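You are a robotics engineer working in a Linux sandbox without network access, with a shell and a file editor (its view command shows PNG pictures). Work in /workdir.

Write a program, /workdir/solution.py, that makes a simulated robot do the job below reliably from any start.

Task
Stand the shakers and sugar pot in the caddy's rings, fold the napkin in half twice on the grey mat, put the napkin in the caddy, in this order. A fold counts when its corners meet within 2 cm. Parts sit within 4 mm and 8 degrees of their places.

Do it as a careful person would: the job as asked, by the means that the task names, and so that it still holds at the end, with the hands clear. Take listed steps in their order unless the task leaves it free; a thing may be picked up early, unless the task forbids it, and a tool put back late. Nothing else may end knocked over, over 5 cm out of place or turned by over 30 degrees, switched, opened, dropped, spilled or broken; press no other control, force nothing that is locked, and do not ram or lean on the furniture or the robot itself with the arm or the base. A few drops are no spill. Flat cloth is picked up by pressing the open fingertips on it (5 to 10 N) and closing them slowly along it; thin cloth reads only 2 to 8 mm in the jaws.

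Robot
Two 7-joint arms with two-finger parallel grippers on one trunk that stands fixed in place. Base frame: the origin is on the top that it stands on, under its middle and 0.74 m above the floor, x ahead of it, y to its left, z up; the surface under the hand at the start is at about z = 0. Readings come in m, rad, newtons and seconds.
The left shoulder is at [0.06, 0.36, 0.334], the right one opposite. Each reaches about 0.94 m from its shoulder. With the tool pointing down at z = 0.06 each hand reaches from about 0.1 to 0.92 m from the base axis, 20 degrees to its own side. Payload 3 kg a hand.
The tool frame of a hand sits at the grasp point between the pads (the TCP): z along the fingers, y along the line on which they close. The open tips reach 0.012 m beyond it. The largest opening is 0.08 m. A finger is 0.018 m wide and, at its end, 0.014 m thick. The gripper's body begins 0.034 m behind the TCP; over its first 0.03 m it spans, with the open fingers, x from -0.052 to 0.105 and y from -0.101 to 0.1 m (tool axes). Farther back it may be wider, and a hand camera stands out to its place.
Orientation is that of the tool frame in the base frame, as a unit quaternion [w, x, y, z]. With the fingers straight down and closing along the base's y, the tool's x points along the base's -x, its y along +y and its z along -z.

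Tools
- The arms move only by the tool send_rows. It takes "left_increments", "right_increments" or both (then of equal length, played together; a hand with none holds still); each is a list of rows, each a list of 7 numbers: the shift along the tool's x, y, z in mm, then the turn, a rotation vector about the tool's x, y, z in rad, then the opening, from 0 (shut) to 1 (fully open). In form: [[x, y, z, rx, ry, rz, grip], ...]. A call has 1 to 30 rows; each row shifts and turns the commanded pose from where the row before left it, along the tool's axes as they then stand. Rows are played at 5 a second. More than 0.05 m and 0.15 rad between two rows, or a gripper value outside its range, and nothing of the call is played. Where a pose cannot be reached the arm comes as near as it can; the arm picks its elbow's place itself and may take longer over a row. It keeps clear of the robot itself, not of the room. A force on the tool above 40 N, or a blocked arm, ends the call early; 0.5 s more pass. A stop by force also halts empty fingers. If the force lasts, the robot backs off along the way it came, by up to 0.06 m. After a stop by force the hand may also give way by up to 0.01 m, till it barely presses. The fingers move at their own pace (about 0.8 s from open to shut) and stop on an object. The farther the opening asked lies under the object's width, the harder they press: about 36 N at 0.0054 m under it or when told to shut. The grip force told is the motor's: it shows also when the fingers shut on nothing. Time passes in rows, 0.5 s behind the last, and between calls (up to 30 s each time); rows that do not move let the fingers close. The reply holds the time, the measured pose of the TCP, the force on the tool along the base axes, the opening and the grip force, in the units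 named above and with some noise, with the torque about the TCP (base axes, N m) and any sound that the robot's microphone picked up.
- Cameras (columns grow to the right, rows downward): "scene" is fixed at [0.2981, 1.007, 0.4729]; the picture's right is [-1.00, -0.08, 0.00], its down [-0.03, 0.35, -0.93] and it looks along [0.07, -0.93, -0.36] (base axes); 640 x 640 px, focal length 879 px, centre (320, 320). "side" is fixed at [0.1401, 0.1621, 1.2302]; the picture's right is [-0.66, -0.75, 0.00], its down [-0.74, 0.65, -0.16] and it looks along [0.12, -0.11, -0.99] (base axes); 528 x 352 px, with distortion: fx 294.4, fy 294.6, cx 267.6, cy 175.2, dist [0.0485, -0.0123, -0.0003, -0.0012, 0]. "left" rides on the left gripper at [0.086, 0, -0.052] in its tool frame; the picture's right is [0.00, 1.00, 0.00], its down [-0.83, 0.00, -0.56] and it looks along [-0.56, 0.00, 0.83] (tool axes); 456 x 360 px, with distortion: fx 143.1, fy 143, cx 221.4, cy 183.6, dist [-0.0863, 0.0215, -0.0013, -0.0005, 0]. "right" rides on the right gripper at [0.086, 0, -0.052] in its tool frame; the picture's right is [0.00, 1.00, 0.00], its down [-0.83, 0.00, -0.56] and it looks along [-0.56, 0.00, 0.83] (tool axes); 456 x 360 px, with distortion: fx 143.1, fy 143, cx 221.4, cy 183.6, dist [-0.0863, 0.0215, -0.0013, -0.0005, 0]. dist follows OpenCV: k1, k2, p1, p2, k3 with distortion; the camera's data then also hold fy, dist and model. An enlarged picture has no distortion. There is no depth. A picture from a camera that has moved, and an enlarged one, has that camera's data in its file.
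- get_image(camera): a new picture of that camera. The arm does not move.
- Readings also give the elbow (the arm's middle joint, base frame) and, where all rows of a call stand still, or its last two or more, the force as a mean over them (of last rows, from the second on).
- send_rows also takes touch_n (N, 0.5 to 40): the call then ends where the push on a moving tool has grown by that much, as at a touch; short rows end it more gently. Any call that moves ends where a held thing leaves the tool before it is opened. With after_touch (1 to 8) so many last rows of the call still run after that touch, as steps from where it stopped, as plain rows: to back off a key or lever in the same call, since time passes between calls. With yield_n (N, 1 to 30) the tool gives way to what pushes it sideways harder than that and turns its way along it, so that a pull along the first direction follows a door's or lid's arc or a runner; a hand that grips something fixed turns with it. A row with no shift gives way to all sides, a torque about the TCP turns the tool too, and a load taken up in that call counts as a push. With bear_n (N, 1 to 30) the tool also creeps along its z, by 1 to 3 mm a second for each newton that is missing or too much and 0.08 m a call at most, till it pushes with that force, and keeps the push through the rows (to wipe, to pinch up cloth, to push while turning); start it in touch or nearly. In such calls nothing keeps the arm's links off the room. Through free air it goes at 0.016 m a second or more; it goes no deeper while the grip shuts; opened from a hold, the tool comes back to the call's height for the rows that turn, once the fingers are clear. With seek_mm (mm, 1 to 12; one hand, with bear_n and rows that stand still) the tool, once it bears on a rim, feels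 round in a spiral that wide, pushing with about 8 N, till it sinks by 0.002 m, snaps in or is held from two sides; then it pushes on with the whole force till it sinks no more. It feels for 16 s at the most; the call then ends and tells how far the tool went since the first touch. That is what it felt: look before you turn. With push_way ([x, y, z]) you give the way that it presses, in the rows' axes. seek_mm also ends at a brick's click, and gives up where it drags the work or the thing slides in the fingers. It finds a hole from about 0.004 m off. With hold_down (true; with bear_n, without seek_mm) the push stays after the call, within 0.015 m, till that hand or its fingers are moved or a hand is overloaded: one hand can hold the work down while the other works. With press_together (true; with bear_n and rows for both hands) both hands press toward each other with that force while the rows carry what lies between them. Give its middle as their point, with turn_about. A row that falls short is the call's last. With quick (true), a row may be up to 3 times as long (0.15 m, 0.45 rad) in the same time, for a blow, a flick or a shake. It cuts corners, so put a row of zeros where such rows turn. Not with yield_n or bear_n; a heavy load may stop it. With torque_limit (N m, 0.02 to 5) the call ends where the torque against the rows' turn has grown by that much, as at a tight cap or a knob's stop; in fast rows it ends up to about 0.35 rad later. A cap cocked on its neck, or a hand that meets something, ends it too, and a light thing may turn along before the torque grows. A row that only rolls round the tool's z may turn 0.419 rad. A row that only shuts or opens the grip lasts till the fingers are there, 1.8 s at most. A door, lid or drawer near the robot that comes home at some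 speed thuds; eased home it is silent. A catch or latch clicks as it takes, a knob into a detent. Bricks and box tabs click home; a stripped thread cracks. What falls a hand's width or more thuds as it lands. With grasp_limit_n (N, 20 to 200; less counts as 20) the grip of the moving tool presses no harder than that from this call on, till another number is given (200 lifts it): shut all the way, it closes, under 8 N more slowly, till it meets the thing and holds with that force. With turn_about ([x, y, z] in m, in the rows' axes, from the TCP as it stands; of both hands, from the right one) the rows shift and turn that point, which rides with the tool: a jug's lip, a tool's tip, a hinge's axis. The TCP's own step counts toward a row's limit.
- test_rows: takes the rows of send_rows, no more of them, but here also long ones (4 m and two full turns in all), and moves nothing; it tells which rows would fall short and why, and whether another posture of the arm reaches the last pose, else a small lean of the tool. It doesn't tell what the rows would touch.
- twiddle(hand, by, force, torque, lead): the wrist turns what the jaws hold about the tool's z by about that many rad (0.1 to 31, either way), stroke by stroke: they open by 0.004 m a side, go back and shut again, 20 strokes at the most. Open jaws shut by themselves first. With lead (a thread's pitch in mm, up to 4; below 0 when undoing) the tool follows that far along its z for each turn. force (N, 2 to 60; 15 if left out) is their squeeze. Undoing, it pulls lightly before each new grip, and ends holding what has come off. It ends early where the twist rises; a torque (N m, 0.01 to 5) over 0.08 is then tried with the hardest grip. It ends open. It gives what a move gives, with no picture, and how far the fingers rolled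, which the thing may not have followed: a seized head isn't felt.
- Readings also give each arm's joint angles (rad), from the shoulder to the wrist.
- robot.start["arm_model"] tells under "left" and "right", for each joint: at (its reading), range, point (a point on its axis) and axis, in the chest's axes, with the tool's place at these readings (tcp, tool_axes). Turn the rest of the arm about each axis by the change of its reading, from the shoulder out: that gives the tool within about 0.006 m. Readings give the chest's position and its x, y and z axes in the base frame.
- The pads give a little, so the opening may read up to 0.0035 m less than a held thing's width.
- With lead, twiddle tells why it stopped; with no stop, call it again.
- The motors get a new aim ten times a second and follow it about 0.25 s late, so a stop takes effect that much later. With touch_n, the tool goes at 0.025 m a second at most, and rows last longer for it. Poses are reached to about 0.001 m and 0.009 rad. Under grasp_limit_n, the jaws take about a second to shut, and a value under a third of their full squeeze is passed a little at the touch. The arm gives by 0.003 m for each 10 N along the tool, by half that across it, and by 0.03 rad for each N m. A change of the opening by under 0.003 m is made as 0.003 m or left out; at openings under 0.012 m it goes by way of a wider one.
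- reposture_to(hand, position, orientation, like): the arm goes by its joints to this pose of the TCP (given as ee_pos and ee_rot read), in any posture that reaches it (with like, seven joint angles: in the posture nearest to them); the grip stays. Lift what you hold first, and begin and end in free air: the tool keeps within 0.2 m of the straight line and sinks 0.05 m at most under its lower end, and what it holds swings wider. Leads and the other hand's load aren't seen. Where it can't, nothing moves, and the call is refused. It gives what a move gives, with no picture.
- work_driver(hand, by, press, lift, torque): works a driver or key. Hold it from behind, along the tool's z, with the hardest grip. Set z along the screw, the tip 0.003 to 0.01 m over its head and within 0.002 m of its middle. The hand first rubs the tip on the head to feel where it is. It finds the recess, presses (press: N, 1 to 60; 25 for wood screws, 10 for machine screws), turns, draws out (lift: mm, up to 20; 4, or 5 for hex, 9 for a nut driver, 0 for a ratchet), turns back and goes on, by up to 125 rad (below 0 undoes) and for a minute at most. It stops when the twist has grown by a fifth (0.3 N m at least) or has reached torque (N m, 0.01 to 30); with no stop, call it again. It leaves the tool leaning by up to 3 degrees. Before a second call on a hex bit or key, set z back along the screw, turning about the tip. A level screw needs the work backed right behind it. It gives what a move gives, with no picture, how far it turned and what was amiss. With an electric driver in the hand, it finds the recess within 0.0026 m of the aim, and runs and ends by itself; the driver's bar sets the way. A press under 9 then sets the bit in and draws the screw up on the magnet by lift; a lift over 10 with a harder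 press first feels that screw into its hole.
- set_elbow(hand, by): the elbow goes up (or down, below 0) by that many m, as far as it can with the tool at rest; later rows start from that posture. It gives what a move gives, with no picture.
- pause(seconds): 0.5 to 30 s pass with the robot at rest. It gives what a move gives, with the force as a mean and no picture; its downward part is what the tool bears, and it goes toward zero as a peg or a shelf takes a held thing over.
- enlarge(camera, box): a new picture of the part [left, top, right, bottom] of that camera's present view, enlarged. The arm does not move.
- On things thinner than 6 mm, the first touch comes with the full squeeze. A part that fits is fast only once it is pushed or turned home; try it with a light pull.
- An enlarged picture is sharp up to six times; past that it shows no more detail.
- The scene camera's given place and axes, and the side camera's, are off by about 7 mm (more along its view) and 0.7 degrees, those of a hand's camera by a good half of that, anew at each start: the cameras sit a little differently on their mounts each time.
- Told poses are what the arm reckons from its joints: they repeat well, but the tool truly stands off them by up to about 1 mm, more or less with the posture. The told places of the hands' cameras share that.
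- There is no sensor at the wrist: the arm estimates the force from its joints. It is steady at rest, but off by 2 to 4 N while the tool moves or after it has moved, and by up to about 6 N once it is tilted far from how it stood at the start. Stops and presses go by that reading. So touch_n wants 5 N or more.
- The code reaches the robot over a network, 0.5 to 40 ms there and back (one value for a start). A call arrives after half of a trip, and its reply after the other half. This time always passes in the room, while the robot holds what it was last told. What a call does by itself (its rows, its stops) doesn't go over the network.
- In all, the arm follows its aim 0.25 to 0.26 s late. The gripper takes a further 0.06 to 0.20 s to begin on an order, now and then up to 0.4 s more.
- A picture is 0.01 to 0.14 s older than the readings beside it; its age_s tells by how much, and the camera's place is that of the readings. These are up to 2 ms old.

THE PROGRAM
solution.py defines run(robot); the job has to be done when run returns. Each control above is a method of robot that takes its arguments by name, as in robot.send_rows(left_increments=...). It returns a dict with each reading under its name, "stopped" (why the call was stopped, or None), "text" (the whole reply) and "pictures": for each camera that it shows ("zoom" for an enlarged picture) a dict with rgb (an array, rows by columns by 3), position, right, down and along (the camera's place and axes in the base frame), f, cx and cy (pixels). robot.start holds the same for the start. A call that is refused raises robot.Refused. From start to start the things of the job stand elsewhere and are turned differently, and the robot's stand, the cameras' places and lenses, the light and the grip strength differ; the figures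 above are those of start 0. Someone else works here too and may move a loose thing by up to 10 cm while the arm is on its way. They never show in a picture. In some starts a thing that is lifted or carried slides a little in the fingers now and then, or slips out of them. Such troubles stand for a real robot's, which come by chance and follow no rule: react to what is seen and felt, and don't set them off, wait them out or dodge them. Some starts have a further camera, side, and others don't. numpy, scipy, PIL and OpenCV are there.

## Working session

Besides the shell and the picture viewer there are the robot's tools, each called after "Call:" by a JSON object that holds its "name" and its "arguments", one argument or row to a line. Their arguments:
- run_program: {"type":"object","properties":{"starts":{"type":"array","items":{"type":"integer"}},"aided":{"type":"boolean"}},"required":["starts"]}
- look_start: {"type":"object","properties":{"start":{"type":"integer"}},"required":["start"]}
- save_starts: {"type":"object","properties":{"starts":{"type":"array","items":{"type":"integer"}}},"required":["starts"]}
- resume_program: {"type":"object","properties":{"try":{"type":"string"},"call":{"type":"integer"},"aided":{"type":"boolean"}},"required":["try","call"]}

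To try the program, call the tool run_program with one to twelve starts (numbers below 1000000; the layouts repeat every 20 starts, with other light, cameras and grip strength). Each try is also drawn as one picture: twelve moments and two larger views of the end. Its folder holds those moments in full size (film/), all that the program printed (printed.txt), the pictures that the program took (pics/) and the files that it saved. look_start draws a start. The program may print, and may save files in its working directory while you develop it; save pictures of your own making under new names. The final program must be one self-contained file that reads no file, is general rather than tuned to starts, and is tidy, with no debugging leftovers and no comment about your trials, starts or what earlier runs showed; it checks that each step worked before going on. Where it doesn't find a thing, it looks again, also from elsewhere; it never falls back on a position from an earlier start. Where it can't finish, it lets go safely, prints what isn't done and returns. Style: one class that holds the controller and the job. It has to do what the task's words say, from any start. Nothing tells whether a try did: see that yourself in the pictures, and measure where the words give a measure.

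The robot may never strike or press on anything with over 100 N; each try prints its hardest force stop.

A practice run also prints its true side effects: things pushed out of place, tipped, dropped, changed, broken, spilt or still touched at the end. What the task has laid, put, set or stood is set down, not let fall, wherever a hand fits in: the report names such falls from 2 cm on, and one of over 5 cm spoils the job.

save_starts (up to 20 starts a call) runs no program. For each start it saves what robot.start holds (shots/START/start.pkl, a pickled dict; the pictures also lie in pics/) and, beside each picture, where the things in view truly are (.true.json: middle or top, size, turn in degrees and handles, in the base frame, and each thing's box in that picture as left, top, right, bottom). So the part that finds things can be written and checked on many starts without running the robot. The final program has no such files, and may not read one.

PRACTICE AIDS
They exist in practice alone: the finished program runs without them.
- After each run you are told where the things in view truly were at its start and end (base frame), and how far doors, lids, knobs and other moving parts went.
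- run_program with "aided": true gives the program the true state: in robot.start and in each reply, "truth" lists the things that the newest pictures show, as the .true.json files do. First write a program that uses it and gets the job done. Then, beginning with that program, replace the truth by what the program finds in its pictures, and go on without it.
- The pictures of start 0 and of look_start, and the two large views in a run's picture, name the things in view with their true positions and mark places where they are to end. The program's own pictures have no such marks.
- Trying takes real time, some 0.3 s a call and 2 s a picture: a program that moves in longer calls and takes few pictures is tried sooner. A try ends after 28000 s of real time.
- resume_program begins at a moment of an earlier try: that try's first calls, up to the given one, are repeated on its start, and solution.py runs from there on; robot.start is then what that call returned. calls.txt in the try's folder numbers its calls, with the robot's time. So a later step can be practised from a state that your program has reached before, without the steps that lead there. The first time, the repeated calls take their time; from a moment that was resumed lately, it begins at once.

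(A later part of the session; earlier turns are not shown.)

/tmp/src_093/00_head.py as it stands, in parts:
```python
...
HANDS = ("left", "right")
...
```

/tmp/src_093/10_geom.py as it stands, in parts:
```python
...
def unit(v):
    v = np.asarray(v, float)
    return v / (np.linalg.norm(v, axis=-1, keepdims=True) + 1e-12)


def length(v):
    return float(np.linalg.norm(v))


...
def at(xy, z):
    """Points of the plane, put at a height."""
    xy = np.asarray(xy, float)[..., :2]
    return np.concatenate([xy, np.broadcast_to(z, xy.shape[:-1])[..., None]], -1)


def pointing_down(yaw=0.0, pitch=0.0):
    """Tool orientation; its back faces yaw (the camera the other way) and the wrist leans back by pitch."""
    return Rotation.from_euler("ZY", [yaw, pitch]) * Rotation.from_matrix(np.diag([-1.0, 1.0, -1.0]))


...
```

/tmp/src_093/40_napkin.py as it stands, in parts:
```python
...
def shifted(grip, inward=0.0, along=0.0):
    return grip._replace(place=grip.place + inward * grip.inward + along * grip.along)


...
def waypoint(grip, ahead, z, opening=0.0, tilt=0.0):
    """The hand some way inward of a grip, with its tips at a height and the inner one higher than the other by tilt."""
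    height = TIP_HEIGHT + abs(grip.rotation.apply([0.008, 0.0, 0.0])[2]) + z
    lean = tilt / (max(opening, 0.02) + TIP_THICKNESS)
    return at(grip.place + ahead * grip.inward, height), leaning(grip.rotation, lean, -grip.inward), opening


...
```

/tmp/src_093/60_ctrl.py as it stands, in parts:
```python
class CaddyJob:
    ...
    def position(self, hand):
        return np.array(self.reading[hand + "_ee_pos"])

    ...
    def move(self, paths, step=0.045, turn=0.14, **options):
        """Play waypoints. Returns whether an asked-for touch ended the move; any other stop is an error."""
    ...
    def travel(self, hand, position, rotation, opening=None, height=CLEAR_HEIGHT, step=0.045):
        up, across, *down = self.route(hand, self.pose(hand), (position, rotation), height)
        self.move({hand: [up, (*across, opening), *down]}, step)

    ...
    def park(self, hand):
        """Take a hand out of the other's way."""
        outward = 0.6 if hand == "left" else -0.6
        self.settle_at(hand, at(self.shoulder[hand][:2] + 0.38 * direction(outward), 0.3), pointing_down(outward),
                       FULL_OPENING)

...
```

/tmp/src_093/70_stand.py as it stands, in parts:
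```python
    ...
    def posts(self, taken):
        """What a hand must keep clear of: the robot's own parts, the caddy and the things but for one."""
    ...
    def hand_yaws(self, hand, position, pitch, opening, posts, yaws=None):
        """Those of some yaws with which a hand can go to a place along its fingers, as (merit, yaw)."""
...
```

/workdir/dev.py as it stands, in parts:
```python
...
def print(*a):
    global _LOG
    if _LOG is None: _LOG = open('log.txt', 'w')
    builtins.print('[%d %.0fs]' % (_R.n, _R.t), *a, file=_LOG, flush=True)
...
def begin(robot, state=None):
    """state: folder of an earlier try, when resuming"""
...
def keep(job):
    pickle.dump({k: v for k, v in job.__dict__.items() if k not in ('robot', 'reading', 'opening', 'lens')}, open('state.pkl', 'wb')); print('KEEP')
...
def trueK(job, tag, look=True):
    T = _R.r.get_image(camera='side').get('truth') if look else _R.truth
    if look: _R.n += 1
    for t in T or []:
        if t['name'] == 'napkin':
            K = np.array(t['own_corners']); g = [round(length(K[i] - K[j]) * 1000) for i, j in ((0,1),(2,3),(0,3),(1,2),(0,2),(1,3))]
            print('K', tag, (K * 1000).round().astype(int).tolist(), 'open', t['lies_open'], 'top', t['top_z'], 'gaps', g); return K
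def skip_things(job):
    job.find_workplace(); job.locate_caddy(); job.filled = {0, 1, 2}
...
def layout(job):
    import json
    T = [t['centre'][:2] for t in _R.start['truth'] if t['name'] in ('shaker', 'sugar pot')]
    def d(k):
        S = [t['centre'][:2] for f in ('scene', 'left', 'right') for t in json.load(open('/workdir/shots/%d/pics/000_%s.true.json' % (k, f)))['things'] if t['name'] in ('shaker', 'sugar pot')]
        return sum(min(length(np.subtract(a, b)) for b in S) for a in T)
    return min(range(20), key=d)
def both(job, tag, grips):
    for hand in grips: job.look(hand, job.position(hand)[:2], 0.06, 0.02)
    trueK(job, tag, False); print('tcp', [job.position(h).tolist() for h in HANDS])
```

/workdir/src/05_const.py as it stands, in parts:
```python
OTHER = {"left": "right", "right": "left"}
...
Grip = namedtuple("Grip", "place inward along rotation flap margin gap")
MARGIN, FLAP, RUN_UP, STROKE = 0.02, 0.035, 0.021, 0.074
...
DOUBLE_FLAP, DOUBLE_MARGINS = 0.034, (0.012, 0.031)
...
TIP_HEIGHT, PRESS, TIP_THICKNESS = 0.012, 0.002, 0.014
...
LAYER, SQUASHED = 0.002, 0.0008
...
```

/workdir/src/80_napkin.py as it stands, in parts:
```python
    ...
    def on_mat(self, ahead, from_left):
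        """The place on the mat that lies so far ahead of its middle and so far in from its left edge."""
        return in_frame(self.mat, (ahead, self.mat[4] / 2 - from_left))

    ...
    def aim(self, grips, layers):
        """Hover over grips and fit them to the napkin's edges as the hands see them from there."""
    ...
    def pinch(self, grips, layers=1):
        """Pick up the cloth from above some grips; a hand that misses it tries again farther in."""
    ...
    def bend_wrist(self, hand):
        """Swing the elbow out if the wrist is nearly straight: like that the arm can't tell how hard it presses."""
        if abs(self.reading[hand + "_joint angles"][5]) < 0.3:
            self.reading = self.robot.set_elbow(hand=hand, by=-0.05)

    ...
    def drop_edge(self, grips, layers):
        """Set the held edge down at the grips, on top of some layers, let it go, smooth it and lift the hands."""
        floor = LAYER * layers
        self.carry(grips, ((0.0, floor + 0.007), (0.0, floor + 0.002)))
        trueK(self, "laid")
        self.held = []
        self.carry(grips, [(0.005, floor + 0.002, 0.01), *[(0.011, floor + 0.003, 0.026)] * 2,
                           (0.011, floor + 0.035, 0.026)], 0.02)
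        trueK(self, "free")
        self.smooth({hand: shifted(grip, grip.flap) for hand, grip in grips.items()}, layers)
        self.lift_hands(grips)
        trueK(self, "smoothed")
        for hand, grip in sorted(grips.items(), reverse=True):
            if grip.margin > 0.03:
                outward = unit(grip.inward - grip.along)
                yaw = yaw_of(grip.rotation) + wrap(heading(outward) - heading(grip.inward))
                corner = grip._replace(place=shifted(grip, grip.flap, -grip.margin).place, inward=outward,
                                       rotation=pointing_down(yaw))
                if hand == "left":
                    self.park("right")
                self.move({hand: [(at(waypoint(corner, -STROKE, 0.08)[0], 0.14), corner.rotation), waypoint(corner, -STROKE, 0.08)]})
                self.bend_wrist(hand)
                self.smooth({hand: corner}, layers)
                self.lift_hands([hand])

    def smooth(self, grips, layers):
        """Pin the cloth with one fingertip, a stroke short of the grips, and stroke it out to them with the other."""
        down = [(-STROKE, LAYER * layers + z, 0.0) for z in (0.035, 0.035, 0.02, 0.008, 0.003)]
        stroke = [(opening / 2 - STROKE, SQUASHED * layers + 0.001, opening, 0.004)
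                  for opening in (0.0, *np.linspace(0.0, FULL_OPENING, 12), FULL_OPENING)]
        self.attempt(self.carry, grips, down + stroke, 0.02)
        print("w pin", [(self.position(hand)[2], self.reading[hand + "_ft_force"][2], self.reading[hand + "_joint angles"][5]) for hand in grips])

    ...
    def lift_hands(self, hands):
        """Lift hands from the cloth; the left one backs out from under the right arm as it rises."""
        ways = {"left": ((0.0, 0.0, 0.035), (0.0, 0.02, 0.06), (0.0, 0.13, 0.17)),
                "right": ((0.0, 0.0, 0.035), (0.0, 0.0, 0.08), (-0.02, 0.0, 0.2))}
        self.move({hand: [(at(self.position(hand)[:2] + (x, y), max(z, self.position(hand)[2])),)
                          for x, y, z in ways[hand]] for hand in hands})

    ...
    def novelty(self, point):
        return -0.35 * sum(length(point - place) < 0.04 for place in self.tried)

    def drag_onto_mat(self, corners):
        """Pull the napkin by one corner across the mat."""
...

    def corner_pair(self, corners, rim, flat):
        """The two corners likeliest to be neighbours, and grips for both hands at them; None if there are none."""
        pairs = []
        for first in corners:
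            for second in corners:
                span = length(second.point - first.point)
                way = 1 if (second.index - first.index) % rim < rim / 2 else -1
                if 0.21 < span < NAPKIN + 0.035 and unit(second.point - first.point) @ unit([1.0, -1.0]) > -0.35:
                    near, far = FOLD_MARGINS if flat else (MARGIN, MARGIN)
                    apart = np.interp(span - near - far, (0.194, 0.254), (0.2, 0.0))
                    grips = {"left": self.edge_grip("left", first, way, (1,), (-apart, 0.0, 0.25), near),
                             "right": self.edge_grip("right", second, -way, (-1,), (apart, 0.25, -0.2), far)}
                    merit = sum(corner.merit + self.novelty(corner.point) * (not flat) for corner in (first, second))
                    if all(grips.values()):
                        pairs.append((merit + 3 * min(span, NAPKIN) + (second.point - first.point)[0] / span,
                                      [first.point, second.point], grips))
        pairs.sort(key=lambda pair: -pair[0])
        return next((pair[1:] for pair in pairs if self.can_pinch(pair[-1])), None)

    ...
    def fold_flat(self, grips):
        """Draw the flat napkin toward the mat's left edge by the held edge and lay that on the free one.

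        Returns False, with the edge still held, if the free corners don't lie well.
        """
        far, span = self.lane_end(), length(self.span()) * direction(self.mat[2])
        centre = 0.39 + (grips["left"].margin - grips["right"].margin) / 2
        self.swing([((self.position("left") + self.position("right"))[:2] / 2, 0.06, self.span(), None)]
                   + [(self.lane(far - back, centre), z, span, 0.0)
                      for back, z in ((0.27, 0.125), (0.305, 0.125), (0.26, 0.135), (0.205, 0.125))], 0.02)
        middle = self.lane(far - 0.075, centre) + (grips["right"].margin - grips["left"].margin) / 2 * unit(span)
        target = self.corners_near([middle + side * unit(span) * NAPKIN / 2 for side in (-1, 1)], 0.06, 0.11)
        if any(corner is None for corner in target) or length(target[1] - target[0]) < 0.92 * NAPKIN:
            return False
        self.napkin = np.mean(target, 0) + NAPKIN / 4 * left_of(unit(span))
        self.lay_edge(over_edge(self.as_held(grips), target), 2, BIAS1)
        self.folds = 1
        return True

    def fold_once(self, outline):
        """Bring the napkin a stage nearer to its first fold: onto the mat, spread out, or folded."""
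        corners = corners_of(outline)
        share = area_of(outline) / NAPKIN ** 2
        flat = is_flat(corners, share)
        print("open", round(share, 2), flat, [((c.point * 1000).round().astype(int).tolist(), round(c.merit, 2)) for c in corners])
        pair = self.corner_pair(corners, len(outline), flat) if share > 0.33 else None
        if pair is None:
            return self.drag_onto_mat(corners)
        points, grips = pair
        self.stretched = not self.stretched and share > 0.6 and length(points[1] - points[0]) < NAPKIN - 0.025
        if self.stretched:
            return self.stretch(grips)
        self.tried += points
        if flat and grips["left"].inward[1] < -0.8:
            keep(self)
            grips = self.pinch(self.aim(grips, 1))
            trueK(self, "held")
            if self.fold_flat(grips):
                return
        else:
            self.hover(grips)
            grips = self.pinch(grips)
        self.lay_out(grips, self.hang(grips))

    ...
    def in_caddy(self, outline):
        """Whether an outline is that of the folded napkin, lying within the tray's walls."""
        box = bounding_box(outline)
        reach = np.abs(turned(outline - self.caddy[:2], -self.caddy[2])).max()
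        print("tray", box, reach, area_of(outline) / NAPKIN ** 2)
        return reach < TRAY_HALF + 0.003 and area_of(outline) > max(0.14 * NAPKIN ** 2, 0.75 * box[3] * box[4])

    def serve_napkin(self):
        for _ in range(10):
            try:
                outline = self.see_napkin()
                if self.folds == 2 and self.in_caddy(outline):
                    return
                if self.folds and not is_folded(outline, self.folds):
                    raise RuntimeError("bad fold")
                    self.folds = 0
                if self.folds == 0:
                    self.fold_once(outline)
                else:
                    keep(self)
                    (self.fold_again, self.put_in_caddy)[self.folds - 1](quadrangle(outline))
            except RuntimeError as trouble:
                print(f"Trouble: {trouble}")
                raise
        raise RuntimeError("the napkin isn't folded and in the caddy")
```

```bash
cd /workdir && python3 - <<'E'
p='src/80_napkin.py'; s=open(p).read()
s=s.replace('''    def corner_pair(self, corners, rim, flat):''','''    def slide_onto_mat(self, corners):
        """Slide the napkin across the mat with the shut fingertips on one of its corners."""
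        goal = self.on_mat(0.12, 0.395)
        for corner in sorted(corners, key=lambda c: c.inward @ unit(goal - c.point) - c.merit - self.novelty(c.point)):
            place = corner.point + 0.02 * corner.inward
            for hand, end in (("right", goal), ("left", self.on_mat(0.0, 0.24))):
                for pitch in (0.0, 0.25, -0.2):
                    options = self.hand_yaws(hand, at(place, TIP_HEIGHT), pitch, 0.0, self.posts(None))
                    if options and length(place - self.shoulder[hand][:2]) > 0.37:
                        grip = Grip(place, unit(end - place), None, pointing_down(max(options)[1], pitch), 0, 0, 0)
                        self.tried.append(corner.point)
                        self.park(OTHER[hand])
                        self.travel(hand, *waypoint(grip, 0.0, 0.09))
                        self.bend_wrist(hand)
                        self.move({hand: [waypoint(grip, 0.0, z) for z in (0.04, 0.02, 0.008, 0.003, 0.0005, 0.0005)]})
                        print("w press", self.reading[hand + "_ft_force"])
                        self.move({hand: [waypoint(grip, length(end - place), 0.0005)]}, 0.02)
                        print("w press", self.reading[hand + "_ft_force"])
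                        self.napkin, self.tried = end - 0.2 * grip.inward, []
                        return self.lift_hands([hand])
        raise RuntimeError("no corner of the napkin can be reached")

    def corner_pair(self, corners, rim, flat):''')
s=s.replace("            return self.drag_onto_mat(corners)","            return (self.drag_onto_mat, self.slide_onto_mat)[SLIDE](corners)")
s=s.replace('''        stroke = [(opening / 2 - STROKE, SQUASHED * layers + 0.001, opening, 0.004)''','''        stroke = [(opening / 2 - STROKE, SQUASHED * layers + 0.001 - PIN / 2, opening, 0.004 + PIN)''')
s=s.replace('''        centre = 0.39 + (grips["left"].margin - grips["right"].margin) / 2
''','''        centre = (self.position("left") + self.position("right"))[0] / 2
''')
s=s.replace('''        trueK(self, "laid")
''','''        both(self, "laid", grips) if PICS else trueK(self, "laid")
''').replace('''        trueK(self, "free")
''','''        both(self, "free", grips) if PICS else trueK(self, "free")
''').replace('''            keep(self)
            grips = self.pinch(self.aim(grips, 1))
            trueK(self, "held")''','''            keep(self)
            global PICS, FLAP
            PICS = True
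            grips = {hand: shifted(grip, FOLD_FLAP - FLAP)._replace(flap=FOLD_FLAP, gap=FOLD_FLAP + RUN_UP) for hand, grip in grips.items()}
            grips = self.pinch(self.aim(grips, 1))
            both(self, "held", grips)''')
s=s.replace('''                if self.folds == 2 and self.in_caddy(outline):''','''                if self.folds == LAST: return
                if self.folds == 2 and self.in_caddy(outline):''')
open(p,'w').write(s)
E
grep -n "def lane" -A3 src/80_napkin.py | head -5
cat > e.py <<'E'
PICS = False; LAST = 1
@guarded
def run(robot):
    global FOLD_MARGINS, DOUBLE_FLAP, DOUBLE_MARGINS, TRANSFER, BIAS1, BIAS2, PIN, SLIDE, FOLD_FLAP
    job = begin(robot); k = [0, 2, 3, 4, 5, 6, 7, 8, 9, 10, 11, 12].index(layout(job))
    BIAS1 = {"left": np.array([0.0, 0.0]), "right": np.array([0.0, .005])}; BIAS2 = {h: np.array([-.004, -.001]) for h in HANDS}
    FOLD_MARGINS = (.04, .04); PIN = .0015; SLIDE = k % 2; FOLD_FLAP = (.035, .029)[k // 2 % 2]; print("VAR", SLIDE, FOLD_FLAP)
    skip_things(job); job.serve_napkin()
E
sh mk.sh
```

```text
8:    def lane(self, far, ahead):
9-        """A place for the napkin's middle line, far in from the mat's left edge and at least so far from the trunk."""
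10-        return self.on_mat(max(0.02, ahead - self.mat[0]), far)
11-
12:    def lane_end(self):
```

Call:
{"name": "run_program", "arguments": {
  "starts": [0,2,3,4,5,6,7,8,9,10,11,12],
  "aided": true
}}

```text
start 0: the program ran to its end; ended at 169 s after 93 calls; force stops 0; side effects: none; picture: runs/096_start0/film.png
truly, at the start (base frame, m): shaker middle [0.137, 0.21, 0.037], turned 102.0 degrees; shaker middle [0.464, 0.287, 0.037], turned 108.0 degrees; sugar pot middle [0.249, 0.316, 0.037], turned 91.0 degrees; napkin middle [0.276, 0.108, 0.014], its own corners [[0.219, 0.187, 0.001], [0.19, 0.031, 0.001], [0.351, 0.022, 0.001], [0.353, 0.205, 0.001]], 30% lying open; grey mat top [0.4, -0.285, 0.0], turned 90.0 degrees; caddy top [0.575, 0.125, 0.005], turned 90.0 degrees; caddy middle [0.544, 0.125, 0.013], turned 90.0 degrees
truly, at the end (base frame, m): shaker middle [0.137, 0.21, 0.037], turned 102.0 degrees; shaker middle [0.464, 0.287, 0.037], turned 108.0 degrees; sugar pot middle [0.249, 0.316, 0.037], turned 91.0 degrees; napkin middle [0.442, -0.198, 0.003], its own corners [[0.266, -0.272, 0.01], [0.272, -0.268, 0.009], [0.594, -0.286, 0.018], [0.603, -0.278, 0.006]], 51% lying open; grey mat top [0.4, -0.285, 0.0], turned 90.0 degrees; caddy top [0.575, 0.125, 0.005], turned 90.0 degrees

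start 2: the program ran to its end; ended at 54 s after 27 calls; force stops 0; side effects: none; picture: runs/096_start2/film.png
truly, at the start (base frame, m): shaker middle [0.093, 0.122, 0.037], turned 121.0 degrees; shaker middle [0.362, 0.236, 0.037], turned 91.0 degrees; sugar pot middle [0.284, 0.255, 0.037], turned 125.0 degrees; napkin middle [0.276, 0.108, 0.014], its own corners [[0.219, 0.187, 0.001], [0.19, 0.031, 0.001], [0.351, 0.022, 0.001], [0.353, 0.205, 0.001]], 30% lying open; grey mat top [0.4, -0.285, 0.0], turned 90.0 degrees; caddy top [0.575, 0.125, 0.005], turned 90.0 degrees; caddy middle [0.544, 0.125, 0.013], turned 90.0 degrees
truly, at the end (base frame, m): shaker middle [0.093, 0.122, 0.037], turned 121.0 degrees; shaker middle [0.362, 0.236, 0.037], turned 91.0 degrees; sugar pot middle [0.284, 0.255, 0.037], turned 125.0 degrees; napkin middle [0.413, -0.249, 0.005], its own corners [[0.274, -0.055, 0.006], [0.243, -0.379, 0.001], [0.5, -0.423, 0.001], [0.51, -0.115, 0.001]], 76% lying open; grey mat top [0.4, -0.285, 0.0], turned 90.0 degrees; caddy top [0.575, 0.125, 0.005], turned 90.0 degrees; folded purple t-shirt middle [0.541, -0.694, 0.052], turned -90.0 degrees; folded purple t-shirt middle [0.547, -0.7, 0.031], turned -89.0 degrees; folded purple t-shirt middle [0.55, -0.695, 0.01], turned -91.0 degrees
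EXC RuntimeError: an arm fell short of its aim

start 3: the program ran to its end; ended at 169 s after 94 calls; force stops 0; side effects: none; picture: runs/096_start3/film.png
truly, at the start (base frame, m): shaker middle [0.132, 0.166, 0.037], turned 78.0 degrees; shaker middle [0.346, 0.255, 0.037], turned 122.0 degrees; sugar pot middle [0.369, 0.358, 0.037], turned 122.0 degrees; napkin middle [0.276, 0.108, 0.014], its own corners [[0.219, 0.187, 0.001], [0.19, 0.031, 0.001], [0.351, 0.022, 0.001], [0.353, 0.205, 0.001]], 30% lying open; grey mat top [0.4, -0.285, 0.0], turned 90.0 degrees; caddy top [0.575, 0.125, 0.005], turned 90.0 degrees; caddy middle [0.544, 0.125, 0.013], turned 90.0 degrees
truly, at the end (base frame, m): shaker middle [0.132, 0.166, 0.037], turned 78.0 degrees; shaker middle [0.346, 0.255, 0.037], turned 122.0 degrees; sugar pot middle [0.369, 0.358, 0.037], turned 122.0 degrees; napkin middle [0.446, -0.199, 0.004], its own corners [[0.275, -0.276, 0.008], [0.275, -0.274, 0.008], [0.593, -0.205, 0.003], [0.603, -0.275, 0.011]], 45% lying open; grey mat top [0.4, -0.285, 0.0], turned 90.0 degrees; caddy top [0.575, 0.125, 0.005], turned 90.0 degrees

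start 4: the program ran to its end; ended at 54 s after 27 calls; force stops 0; side effects: none; picture: runs/096_start4/film.png
truly, at the start (base frame, m): shaker middle [0.144, 0.21, 0.037], turned 123.0 degrees; shaker middle [0.272, 0.238, 0.037], turned 83.0 degrees; sugar pot middle [0.324, 0.335, 0.037], turned 128.0 degrees; napkin middle [0.276, 0.108, 0.014], its own corners [[0.219, 0.187, 0.001], [0.19, 0.031, 0.001], [0.351, 0.022, 0.001], [0.353, 0.205, 0.001]], 30% lying open; grey mat top [0.4, -0.285, 0.0], turned 90.0 degrees; caddy top [0.575, 0.125, 0.005], turned 90.0 degrees; caddy middle [0.544, 0.125, 0.013], turned 90.0 degrees
truly, at the end (base frame, m): shaker middle [0.144, 0.21, 0.037], turned 123.0 degrees; shaker middle [0.272, 0.238, 0.037], turned 83.0 degrees; sugar pot middle [0.324, 0.335, 0.037], turned 128.0 degrees; napkin middle [0.413, -0.249, 0.004], its own corners [[0.27, -0.058, 0.006], [0.244, -0.381, 0.001], [0.501, -0.426, 0.001], [0.512, -0.107, 0.001]], 77% lying open; grey mat top [0.4, -0.285, 0.0], turned 90.0 degrees; caddy top [0.575, 0.125, 0.005], turned 90.0 degrees; folded purple t-shirt middle [0.541, -0.694, 0.052], turned -90.0 degrees; folded purple t-shirt middle [0.547, -0.7, 0.031], turned -89.0 degrees; folded purple t-shirt middle [0.55, -0.695, 0.01], turned -91.0 degrees
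EXC RuntimeError: an arm fell short of its aim

start 5: the program ran to its end; ended at 170 s after 94 calls; force stops 0; side effects: none; picture: runs/096_start5/film.png
truly, at the start (base frame, m): shaker middle [0.239, 0.242, 0.037], turned 112.0 degrees; shaker middle [0.349, 0.246, 0.037], turned 105.0 degrees; sugar pot middle [0.331, 0.344, 0.037], turned 70.0 degrees; napkin middle [0.276, 0.108, 0.014], its own corners [[0.219, 0.187, 0.001], [0.19, 0.031, 0.001], [0.351, 0.022, 0.001], [0.353, 0.205, 0.001]], 30% lying open; grey mat top [0.4, -0.285, 0.0], turned 90.0 degrees; caddy top [0.575, 0.125, 0.005], turned 90.0 degrees; caddy middle [0.544, 0.125, 0.013], turned 90.0 degrees
truly, at the end (base frame, m): shaker middle [0.239, 0.242, 0.037], turned 112.0 degrees; shaker middle [0.349, 0.246, 0.037], turned 105.0 degrees; sugar pot middle [0.331, 0.344, 0.037], turned 70.0 degrees; napkin middle [0.448, -0.196, 0.003], its own corners [[0.274, -0.276, 0.011], [0.281, -0.271, 0.008], [0.604, -0.276, 0.014], [0.608, -0.275, 0.007]], 50% lying open; grey mat top [0.4, -0.285, 0.0], turned 90.0 degrees; caddy top [0.575, 0.125, 0.005], turned 90.0 degrees

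start 6: the program ran to its end; ended at 112 s after 56 calls; force stops 1, the hardest at 52 N; side effects: spring napkin is still touched; picture: runs/096_start6/film.png
truly, at the start (base frame, m): shaker middle [0.125, 0.162, 0.037], turned 93.0 degrees; shaker middle [0.314, 0.233, 0.037], turned 103.0 degrees; sugar pot middle [0.402, 0.348, 0.037], turned 111.0 degrees; napkin middle [0.276, 0.108, 0.014], its own corners [[0.219, 0.187, 0.001], [0.19, 0.031, 0.001], [0.351, 0.022, 0.001], [0.353, 0.205, 0.001]], 30% lying open; grey mat top [0.4, -0.285, 0.0], turned 90.0 degrees; caddy top [0.575, 0.125, 0.005], turned 90.0 degrees; caddy middle [0.544, 0.125, 0.013], turned 90.0 degrees
truly, at the end (base frame, m): shaker middle [0.125, 0.162, 0.037], turned 93.0 degrees; shaker middle [0.314, 0.233, 0.037], turned 103.0 degrees; sugar pot middle [0.402, 0.348, 0.037], turned 111.0 degrees; napkin middle [0.524, -0.22, 0.003], its own corners [[0.337, -0.362, 0.011], [0.388, -0.036, 0.004], [0.636, -0.083, 0.001], [0.607, -0.34, 0.006]], 85% lying open; grey mat top [0.4, -0.285, 0.0], turned 90.0 degrees; caddy top [0.575, 0.125, 0.005], turned 90.0 degrees; caddy middle [0.544, 0.125, 0.013], turned 90.0 degrees; folded purple t-shirt middle [0.55, -0.695, 0.01], turned -91.0 degrees; folded purple t-shirt middle [0.541, -0.694, 0.052], turned -90.0 degrees; folded purple t-shirt middle [0.547, -0.7, 0.031], turned -89.0 degrees
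EXC RuntimeError: stopped in row 17 (right hand): the force on the tool passed its limit at 52 N (the readings are

start 7: the program ran to its end; ended at 171 s after 93 calls; force stops 0; side effects: none; picture: runs/096_start7/film.png
truly, at the start (base frame, m): shaker middle [0.125, 0.198, 0.037], turned 65.0 degrees; shaker middle [0.417, 0.291, 0.037], turned 123.0 degrees; sugar pot middle [0.284, 0.267, 0.037], turned 100.0 degrees; napkin middle [0.276, 0.108, 0.014], its own corners [[0.219, 0.187, 0.001], [0.19, 0.031, 0.001], [0.351, 0.022, 0.001], [0.353, 0.205, 0.001]], 30% lying open; grey mat top [0.4, -0.285, 0.0], turned 90.0 degrees; caddy top [0.575, 0.125, 0.005], turned 90.0 degrees; caddy middle [0.544, 0.125, 0.013], turned 90.0 degrees
truly, at the end (base frame, m): shaker middle [0.125, 0.198, 0.037], turned 65.0 degrees; shaker middle [0.417, 0.291, 0.037], turned 123.0 degrees; sugar pot middle [0.284, 0.267, 0.037], turned 100.0 degrees; napkin middle [0.449, -0.203, 0.003], its own corners [[0.279, -0.277, 0.01], [0.279, -0.275, 0.01], [0.593, -0.289, 0.016], [0.612, -0.275, 0.002]], 52% lying open; grey mat top [0.4, -0.285, 0.0], turned 90.0 degrees; caddy top [0.575, 0.125, 0.005], turned 90.0 degrees

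start 8: the program ran to its end; ended at 55 s after 27 calls; force stops 0; side effects: none; picture: runs/096_start8/film.png
truly, at the start (base frame, m): shaker middle [0.129, 0.158, 0.037], turned 82.0 degrees; shaker middle [0.294, 0.255, 0.037], turned 126.0 degrees; sugar pot middle [0.411, 0.356, 0.037], turned 107.0 degrees; napkin middle [0.276, 0.108, 0.014], its own corners [[0.219, 0.187, 0.001], [0.19, 0.031, 0.001], [0.351, 0.022, 0.001], [0.353, 0.205, 0.001]], 30% lying open; grey mat top [0.4, -0.285, 0.0], turned 90.0 degrees; caddy top [0.575, 0.125, 0.005], turned 90.0 degrees; caddy middle [0.544, 0.125, 0.013], turned 90.0 degrees
truly, at the end (base frame, m): shaker middle [0.129, 0.158, 0.037], turned 82.0 degrees; shaker middle [0.294, 0.255, 0.037], turned 126.0 degrees; sugar pot middle [0.411, 0.356, 0.037], turned 107.0 degrees; napkin middle [0.412, -0.25, 0.004], its own corners [[0.264, -0.063, 0.005], [0.243, -0.383, 0.001], [0.5, -0.427, 0.001], [0.53, -0.107, 0.001]], 79% lying open; grey mat top [0.4, -0.285, 0.0], turned 90.0 degrees; caddy top [0.575, 0.125, 0.005], turned 90.0 degrees; folded purple t-shirt middle [0.541, -0.694, 0.052], turned -90.0 degrees; folded purple t-shirt middle [0.547, -0.7, 0.031], turned -89.0 degrees; folded purple t-shirt middle [0.55, -0.696, 0.01], turned -91.0 degrees
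EXC RuntimeError: an arm fell short of its aim

start 9: the program ran to its end; ended at 174 s after 94 calls; force stops 0; side effects: none; picture: runs/096_start9/film.png
truly, at the start (base frame, m): shaker middle [0.17, 0.244, 0.037], turned 77.0 degrees; shaker middle [0.234, 0.257, 0.037], turned 87.0 degrees; sugar pot middle [0.266, 0.326, 0.037], turned 115.0 degrees; napkin middle [0.276, 0.108, 0.014], its own corners [[0.219, 0.187, 0.001], [0.19, 0.031, 0.001], [0.351, 0.022, 0.001], [0.353, 0.205, 0.001]], 30% lying open; grey mat top [0.4, -0.285, 0.0], turned 90.0 degrees; caddy top [0.575, 0.125, 0.005], turned 90.0 degrees; caddy middle [0.544, 0.125, 0.013], turned 90.0 degrees
truly, at the end (base frame, m): shaker middle [0.17, 0.244, 0.037], turned 77.0 degrees; shaker middle [0.234, 0.257, 0.037], turned 87.0 degrees; sugar pot middle [0.266, 0.326, 0.037], turned 115.0 degrees; napkin middle [0.451, -0.195, 0.003], its own corners [[0.278, -0.274, 0.012], [0.285, -0.269, 0.007], [0.607, -0.281, 0.013], [0.611, -0.275, 0.004]], 50% lying open; grey mat top [0.4, -0.285, 0.0], turned 90.0 degrees; caddy top [0.575, 0.125, 0.005], turned 90.0 degrees

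start 10: the program ran to its end; ended at 54 s after 27 calls; force stops 0; side effects: none; picture: runs/096_start10/film.png
truly, at the start (base frame, m): shaker middle [0.123, 0.161, 0.037], turned 78.0 degrees; shaker middle [0.363, 0.246, 0.037], turned 99.0 degrees; sugar pot middle [0.377, 0.341, 0.037], turned 104.0 degrees; napkin middle [0.276, 0.108, 0.014], its own corners [[0.219, 0.187, 0.001], [0.19, 0.031, 0.001], [0.351, 0.022, 0.001], [0.353, 0.205, 0.001]], 30% lying open; grey mat top [0.4, -0.285, 0.0], turned 90.0 degrees; caddy top [0.575, 0.125, 0.005], turned 90.0 degrees; caddy middle [0.544, 0.125, 0.013], turned 90.0 degrees
truly, at the end (base frame, m): shaker middle [0.123, 0.161, 0.037], turned 78.0 degrees; shaker middle [0.363, 0.246, 0.037], turned 99.0 degrees; sugar pot middle [0.377, 0.341, 0.037], turned 104.0 degrees; napkin middle [0.413, -0.249, 0.004], its own corners [[0.268, -0.06, 0.006], [0.242, -0.379, 0.001], [0.499, -0.426, 0.001], [0.531, -0.104, 0.004]], 80% lying open; grey mat top [0.4, -0.285, 0.0], turned 90.0 degrees; caddy top [0.575, 0.125, 0.005], turned 90.0 degrees; folded purple t-shirt middle [0.541, -0.694, 0.052], turned -90.0 degrees; folded purple t-shirt middle [0.547, -0.7, 0.031], turned -89.0 degrees; folded purple t-shirt middle [0.55, -0.696, 0.01], turned -91.0 degrees
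EXC RuntimeError: an arm fell short of its aim

start 11: the program ran to its end; ended at 177 s after 94 calls; force stops 0; side effects: none; picture: runs/096_start11/film.png
truly, at the start (base frame, m): shaker middle [0.244, 0.311, 0.037], turned 69.0 degrees; shaker middle [0.311, 0.247, 0.037], turned 105.0 degrees; sugar pot middle [0.321, 0.332, 0.037], turned 118.0 degrees; napkin middle [0.276, 0.108, 0.014], its own corners [[0.219, 0.187, 0.001], [0.19, 0.031, 0.001], [0.351, 0.022, 0.001], [0.353, 0.205, 0.001]], 30% lying open; grey mat top [0.4, -0.285, 0.0], turned 90.0 degrees; caddy top [0.575, 0.125, 0.005], turned 90.0 degrees; caddy middle [0.544, 0.125, 0.013], turned 90.0 degrees
truly, at the end (base frame, m): shaker middle [0.244, 0.311, 0.037], turned 69.0 degrees; shaker middle [0.311, 0.247, 0.037], turned 105.0 degrees; sugar pot middle [0.321, 0.332, 0.037], turned 118.0 degrees; napkin middle [0.455, -0.2, 0.003], its own corners [[0.278, -0.268, 0.01], [0.286, -0.269, 0.011], [0.607, -0.289, 0.017], [0.612, -0.288, 0.003]], 51% lying open; grey mat top [0.4, -0.285, 0.0], turned 90.0 degrees; caddy top [0.575, 0.125, 0.005], turned 90.0 degrees

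start 12: the program ran to its end; ended at 55 s after 28 calls; force stops 0; side effects: none; picture: runs/096_start12/film.png
truly, at the start (base frame, m): shaker middle [0.131, 0.253, 0.037], turned 100.0 degrees; shaker middle [0.294, 0.264, 0.037], turned 99.0 degrees; sugar pot middle [0.385, 0.342, 0.037], turned 108.0 degrees; napkin middle [0.276, 0.108, 0.014], its own corners [[0.219, 0.187, 0.001], [0.19, 0.031, 0.001], [0.351, 0.022, 0.001], [0.353, 0.205, 0.001]], 30% lying open; grey mat top [0.4, -0.285, 0.0], turned 90.0 degrees; caddy top [0.575, 0.125, 0.005], turned 90.0 degrees; caddy middle [0.544, 0.125, 0.013], turned 90.0 degrees
truly, at the end (base frame, m): shaker middle [0.131, 0.253, 0.037], turned 100.0 degrees; shaker middle [0.294, 0.264, 0.037], turned 99.0 degrees; sugar pot middle [0.385, 0.342, 0.037], turned 108.0 degrees; napkin middle [0.413, -0.253, 0.004], its own corners [[0.27, -0.06, 0.006], [0.244, -0.385, 0.001], [0.502, -0.425, 0.001], [0.536, -0.118, 0.001]], 78% lying open; grey mat top [0.4, -0.285, 0.0], turned 90.0 degrees; caddy top [0.575, 0.125, 0.005], turned 90.0 degrees; folded purple t-shirt middle [0.541, -0.694, 0.052], turned -90.0 degrees; folded purple t-shirt middle [0.547, -0.7, 0.031], turned -89.0 degrees; folded purple t-shirt middle [0.55, -0.695, 0.01], turned -91.0 degrees
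EXC RuntimeError: an arm fell short of its aim
```

```bash
cd /workdir; python3 s3.py 096; tail -n 25 runs/096_start2/log.txt | grep "^\[" | cut -c1-260; grep "STOP\|K seen\|open " runs/096_start6/log.txt | cut -c1-220; python3 rv.py 6 300 held:-1:2,held:-1:1,laid:-1:2,laid:-1:1,free:-1:2,free:-1:1 096_start{0,3,5,7}
```

```text
096  0 |1 aim(1 0) w2.2 (8 15 23)(3 10 9) |2 aim(-4 3) w8.3 (-6 45 3)(-2 47 6)(-5 -12 17)(-6 -9 18)
096  3 |1 aim(-1 0) w2.2 (2 4 14)(1 4 8) |2 aim(-1 2) w2.2 (-7 43 3)(-7 51 3)(-11 62 3)(-13 67 3)
096  5 |1 aim(-2 1) w2.2 (3 7 13)(3 9 8) |2 aim(-4 7) w1.9 (-16 47 15)(-8 4 15)(0 -7 13)(-1 -5 14)
096  7 |1 aim(-1 2) w2.1 (4 6 15)(2 7 10) |2 aim(-1 4) w2.1 (-14 42 2)(-8 49 2)(-11 -13 17)(-7 -16 16)
096  9 |1 aim(0 1) w2.2 (6 8 10)(8 10 7) |2 aim(0 3) w2.2 (-5 43 7)(-6 5 29)(-1 -12 14)(-1 -10 13)
096 11 |1 aim(1 0) w2.1 (4 -2 13)(6 0 11) |2 aim(-2 2) w2.1 (-11 32 26)(-14 13 48)(-3 -20 17)(-2 -17 17)
[24 46s] w press [-0.7, -1.3, 3.8]
[25 51s] w press [-0.8, 2.1, 10.1]
[27 54s]    >> travel right hand out of reach, approached as far as the arm can: row 6 (row 6: joint 2, 7 at its end (1 is at the shoulder); short by 0.012 m and 0.14 rad)
[27 54s] Trouble: an arm fell short of its aim
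[27 54s] Traceback (most recent call last):
[21 35s] K seen0 [[219, 187, 1], [190, 31, 1], [351, 22, 1], [353, 205, 1]] open 0.3 top 0.043 gaps [159, 183, 135, 161, 211, 238]
[21 35s] open 0.29 False [([193, 32], np.float64(0.59)), ([256, 4], np.float64(0.16)), ([379, 31], np.float64(0.41)), ([374, 141], np.float64(0.16)), ([353, 201], np.float64(0.74)), ([168, 184], np.float64(0.65))]
[27 49s] K seen0 [[258, -75, 3], [249, -405, 1], [506, -429, 1], [492, -105, 1]] open 0.78 top 0.027 gaps [330, 324, 236, 258, 432, 386]
[27 49s] open 0.76 False [([251, -404], np.float64(0.87)), ([545, -422], np.float64(0.76)), ([258, -76], np.float64(0.8)), ([493, -110], 0.0)]
[35 67s] K seen0 [[324, -10, 1], [279, -346, 1], [523, -390, 1], [564, -66, 1]] open 0.81 top 0.024 gaps [339, 327, 246, 248, 429, 400]
[35 67s] open 0.79 False [([281, -344], np.float64(0.89)), ([562, -393], np.float64(0.84)), ([325, -13], np.float64(0.75)), ([567, -75], 0.0)]
[45 88s] K laid [[311, -344, 1], [366, -47, 4], [596, -83, 1], [588, -295, 1]] open 0.74 top 0.027 gaps [302, 212, 281, 233, 386, 333]
[47 90s] K free [[314, -374, 15], [367, -49, 4], [597, -84, 1], [585, -301, 1]] open 0.79 top 0.028 gaps [329, 217, 281, 233, 405, 333]
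[50 96s] K smoothed [[318, -387, 11], [369, -52, 4], [599, -89, 1], [575, -326, 2]] open 0.82 top 0.027 gaps [339, 238, 264, 233, 410, 343]
[53 103s] K seen0 [[318, -387, 11], [369, -52, 4], [599, -89, 1], [575, -326, 2]] open 0.82 top 0.027 gaps [339, 238, 264, 233, 410, 343]
[53 103s] open 0.8 False [([318, -389], np.float64(0.68)), ([638, -337], np.float64(0.15)), ([590, -76], np.float64(0.19)), ([370, -52], np.float64(0.86))]
[56 112s] STOP [([-2.0, 1.0, -2.0], [0.651, -0.358, 0.014], 0.0, [-0.57, 0.78, 0.53, 1.98, -0.59, 0.56, 1.55])]
```

View /workdir/v/m.png

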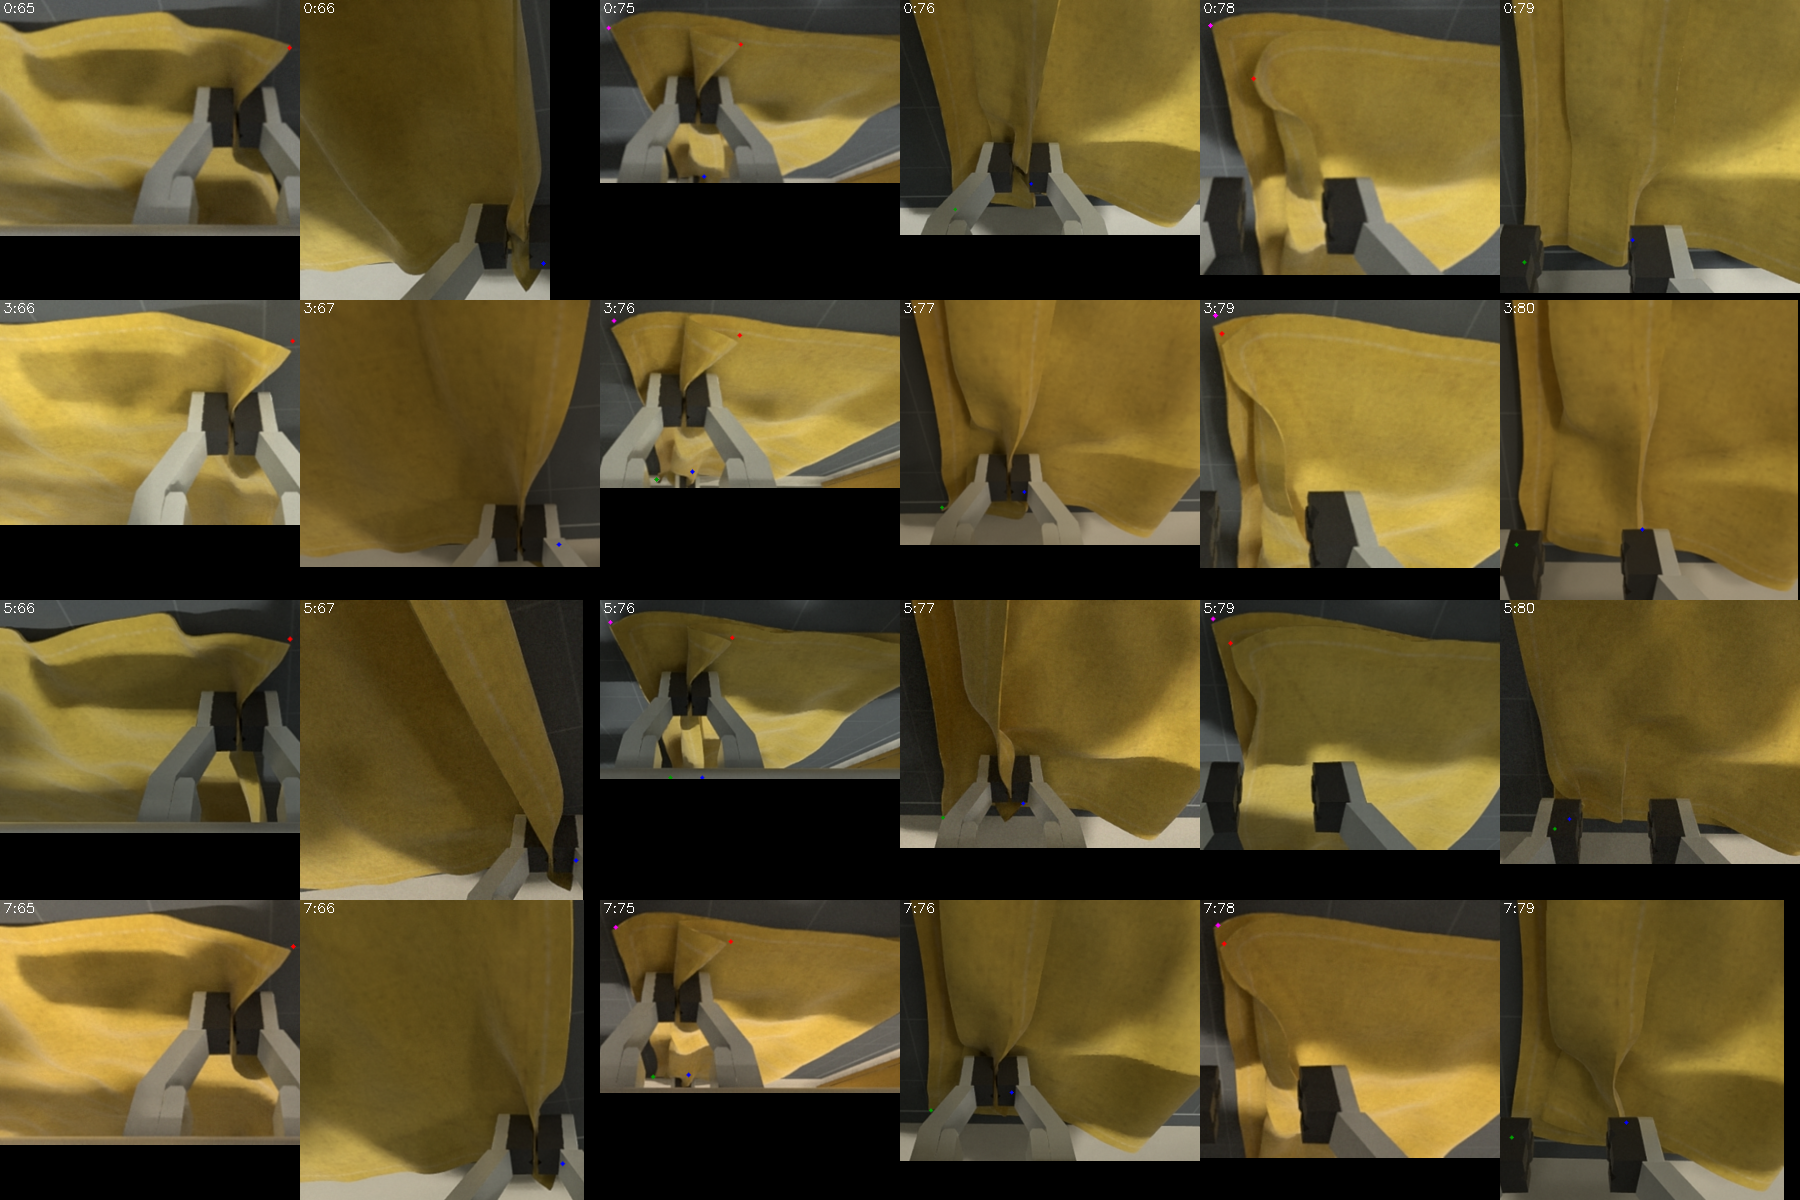

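```bash
cd /workdir && cat > s6.py <<'E'
import sys,glob,re,ast,numpy as np
f=lambda v:'(%s)'%' '.join('%d'%x for x in np.round(v))
for d in sorted(sum([glob.glob(f'/workdir/runs/{a}*') for a in sys.argv[1:]],[]),key=lambda d:(d[:17],int(d.split('start')[1]))):
    L=open(d+'/log.txt').read().split('\n'); E=[]
    for l in L:
        m=re.search(r'K (\w+) (\[\[.*\]\])',l)
        if m: E.append((m.group(1),np.array(ast.literal_eval(m.group(2)))))
        for t in ('at',):
            if '] w %s '%t in l: E.append((t,np.array([float(x) for x in re.findall(r'-?\d+\.',l.split('w '+t)[1])]).reshape(-1,2)))
    tags=[e[0] for e in E]
    if 'seen1' not in tags or 'at' not in tags: continue
    i=tags.index('seen1'); last=lambda t:[e[1] for e in E[:i] if e[0]==t][-1]
    K=last('mid'); at=last('at'); ids=sorted(np.argsort(K[:,2])[2:],key=lambda k:K[k,0]); s=d[14:17]+' %2s n%d'%(d[23:],tags.count('seen0'))
    for h in (0,1):
        c=ids[h]; s+=' |%d '%c+''.join(f(k[c]-[*at[h],0]) for k in [last('laid'),last('free'),E[i][1]])
    print(s,[l.split('VAR')[1][:22] for l in L if 'VAR' in l])
E
python3 s6.py 091 092 090
```

```text
090  0 n3 |1 (6 32 2)(10 37 3)(13 -2 16) |2 (4 29 32)(-6 46 29)(1 -26 3) [' (0.028, 0.009) (0.028']
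090  2 n3 |1 (3 34 6)(14 14 16)(14 7 15) |2 (-9 36 23)(-13 12 46)(-14 60 12) [' (0.035, 0.009) (0.04,']
090  3 n3 |1 (-2 34 6)(-1 29 15)(-3 16 16) |2 (-3 35 7)(0 44 4)(1 0 14) [' (0.035, 0.018) (0.034']
090  4 n3 |1 (2 45 8)(0 21 16)(-1 11 11) |2 (-6 46 6)(-6 50 5)(-3 -23 12) [' (0.035, 0.03) (0.028,']
090  5 n3 |1 (3 28 6)(2 21 17)(0 9 16) |2 (-1 29 8)(-3 -12 20)(-3 -18 14) [' (0.028, 0.009) (0.04,']
090  6 n3 |1 (-1 35 6)(-2 33 18)(-5 16 14) |2 (-2 36 9)(1 -4 23)(1 -21 13) [' (0.035, 0.009) (0.034']
090  7 n3 |1 (9 36 14)(6 9 19)(4 6 15) |2 (-1 39 22)(-27 13 50)(-4 -25 1) [' (0.035, 0.018) (0.028']
090  8 n3 |1 (6 47 6)(3 20 17)(1 13 12) |2 (-1 41 9)(-10 -32 22)(-10 -38 14) [' (0.035, 0.03) (0.04, ']
090  9 n3 |1 (1 28 4)(0 23 15)(0 10 15) |2 (1 29 8)(2 18 15)(4 1 16) [' (0.028, 0.009) (0.034']
090 11 n3 |1 (0 36 7)(0 27 17)(-2 15 15) |2 (-5 36 7)(-7 -6 21)(-7 -17 12) [' (0.035, 0.018) (0.04,']
090 12 n3 |1 (5 45 7)(2 17 16)(2 10 11) |2 (-2 46 20)(-3 -24 10)(-2 -23 5) [' (0.035, 0.03) (0.034,']
091  2 n3 |1 (18 58 4)(12 5 13)(10 3 10) |2 (-23 27 27)(-19 6 4)(-20 7 3) [' (0.035, 0.045) (0.04,']
091  4 n3 |1 (14 56 7)(5 9 13)(1 10 7) |2 (-3 46 3)(-1 53 4)(0 -15 9) [' (0.035, 0.045) (0.034']
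091  5 n3 |1 (5 44 8)(2 24 18)(-1 13 12) |2 (-8 48 10)(5 48 6)(-3 -14 13) [' (0.035, 0.03) (0.04, ']
091  6 n3 |1 (12 57 7)(2 11 16)(-1 11 10) |2 (-14 45 3)(-11 57 3)(-7 -24 12) [' (0.035, 0.045) (0.034']
091  7 n3 |1 (4 45 6)(1 25 16)(-1 14 13) |2 (-2 44 7)(0 53 5)(2 -16 13) [' (0.035, 0.03) (0.034,']
091  8 n6 |1 (5 51 6)(0 8 16)(-3 7 11) |0 (-12 60 4)(-1 24 30)(-4 -19 13) [' (0.035, 0.045) (0.04,']
091  9 n5 |1 (16 50 7)(1 16 17)(-2 4 14) |2 (-13 50 21)(-5 53 9)(-7 -14 18) [' (0.035, 0.03) (0.034,']
091 10 n3 |1 (13 58 10)(3 13 16)(-1 9 10) |2 (-7 51 3)(-3 47 5)(-1 -28 10) [' (0.035, 0.045) (0.034']
091 11 n3 |1 (5 45 7)(-1 28 18)(-2 17 16) |2 (-11 46 6)(-10 50 5)(-6 -23 9) [' (0.035, 0.03) (0.04, ']
092  0 n4 |1 (11 33 21)(8 10 9)(4 9 5) |2 (-14 55 3)(-8 -3 18)(-3 -7 14) [' 0.05 0.05 A']
092  2 n4 |1 (3 31 6)(12 11 16)(12 5 13) |2 (-58 19 11)(-39 11 6)(-25 19 2) [' 0.075 0.064 B']
092  3 n4 |1 (-3 30 5)(5 15 15)(6 8 13) |2 (-6 38 13)(-3 12 13)(4 5 6) [' 0.05 0.07 B']
092  5 n5 |0 (-5 36 5)(1 -3 24)(2 -19 10) |3 (-10 56 12)(-7 40 26)(-3 9 9) [' 0.05 0.064 A']
092  6 n5 |0 (-3 36 3)(0 1 26)(0 -19 9) |3 (-10 64 6)(-13 60 5)(-6 -7 14) [' 0.075 0.07 B']
092  7 n4 |1 (-1 31 7)(1 18 18)(1 9 13) |2 (-7 53 5)(-3 -20 13)(-1 -15 10) [' 0.05 0.05 B']
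092 11 n7 |2 (5 31 8)(3 15 14)(8 -6 8) |3 (-5 52 5)(-2 51 7)(-1 1 6) [' 0.05 0.064 B']
092 12 n4 |1 (2 31 6)(4 19 17)(4 6 14) |2 (-29 69 2)(-34 65 2)(-25 -4 33) [' 0.075 0.07 A']
```

```bash
cd /workdir && grep -h "w open" runs/095*/log.txt | cut -d' ' -f5-; python3 rv.py 6 300 laid:-1:1,open:-1:1,seen2 095_start{0,7,8,9,10,11}
```

```text
[[-3.1, -1.3, 7.4], [-4.2, -0.3, 9.1]]
[[-5.5, -1.3, 10.4], [-1.9, -0.6, 5.4]]
[[-3.8, 2.3, 7.3], [-2.5, 0.1, 6.4]]
[[-5.8, -0.2, 10.1], [-4.1, -1.5, 7.5]]
[[-6.6, 2.7, 7.6], [-4.1, -2.4, 6.1]]
[[-7.3, -0.5, 12.3], [-4.3, 1.0, 4.2]]
[[-7.4, -0.2, 16.7], [-3.3, -0.7, 6.8]]
[[0.1, 0.1, 1.0], [-1.1, -0.1, -0.2]]
[[-2.5, 1.4, 6.3], [-0.6, -0.1, 4.6]]
[[-4.7, -0.8, 17.4], [-3.0, -0.9, 6.1]]
[[0.2, 1.7, 4.0], [-0.5, -1.4, 2.2]]
```

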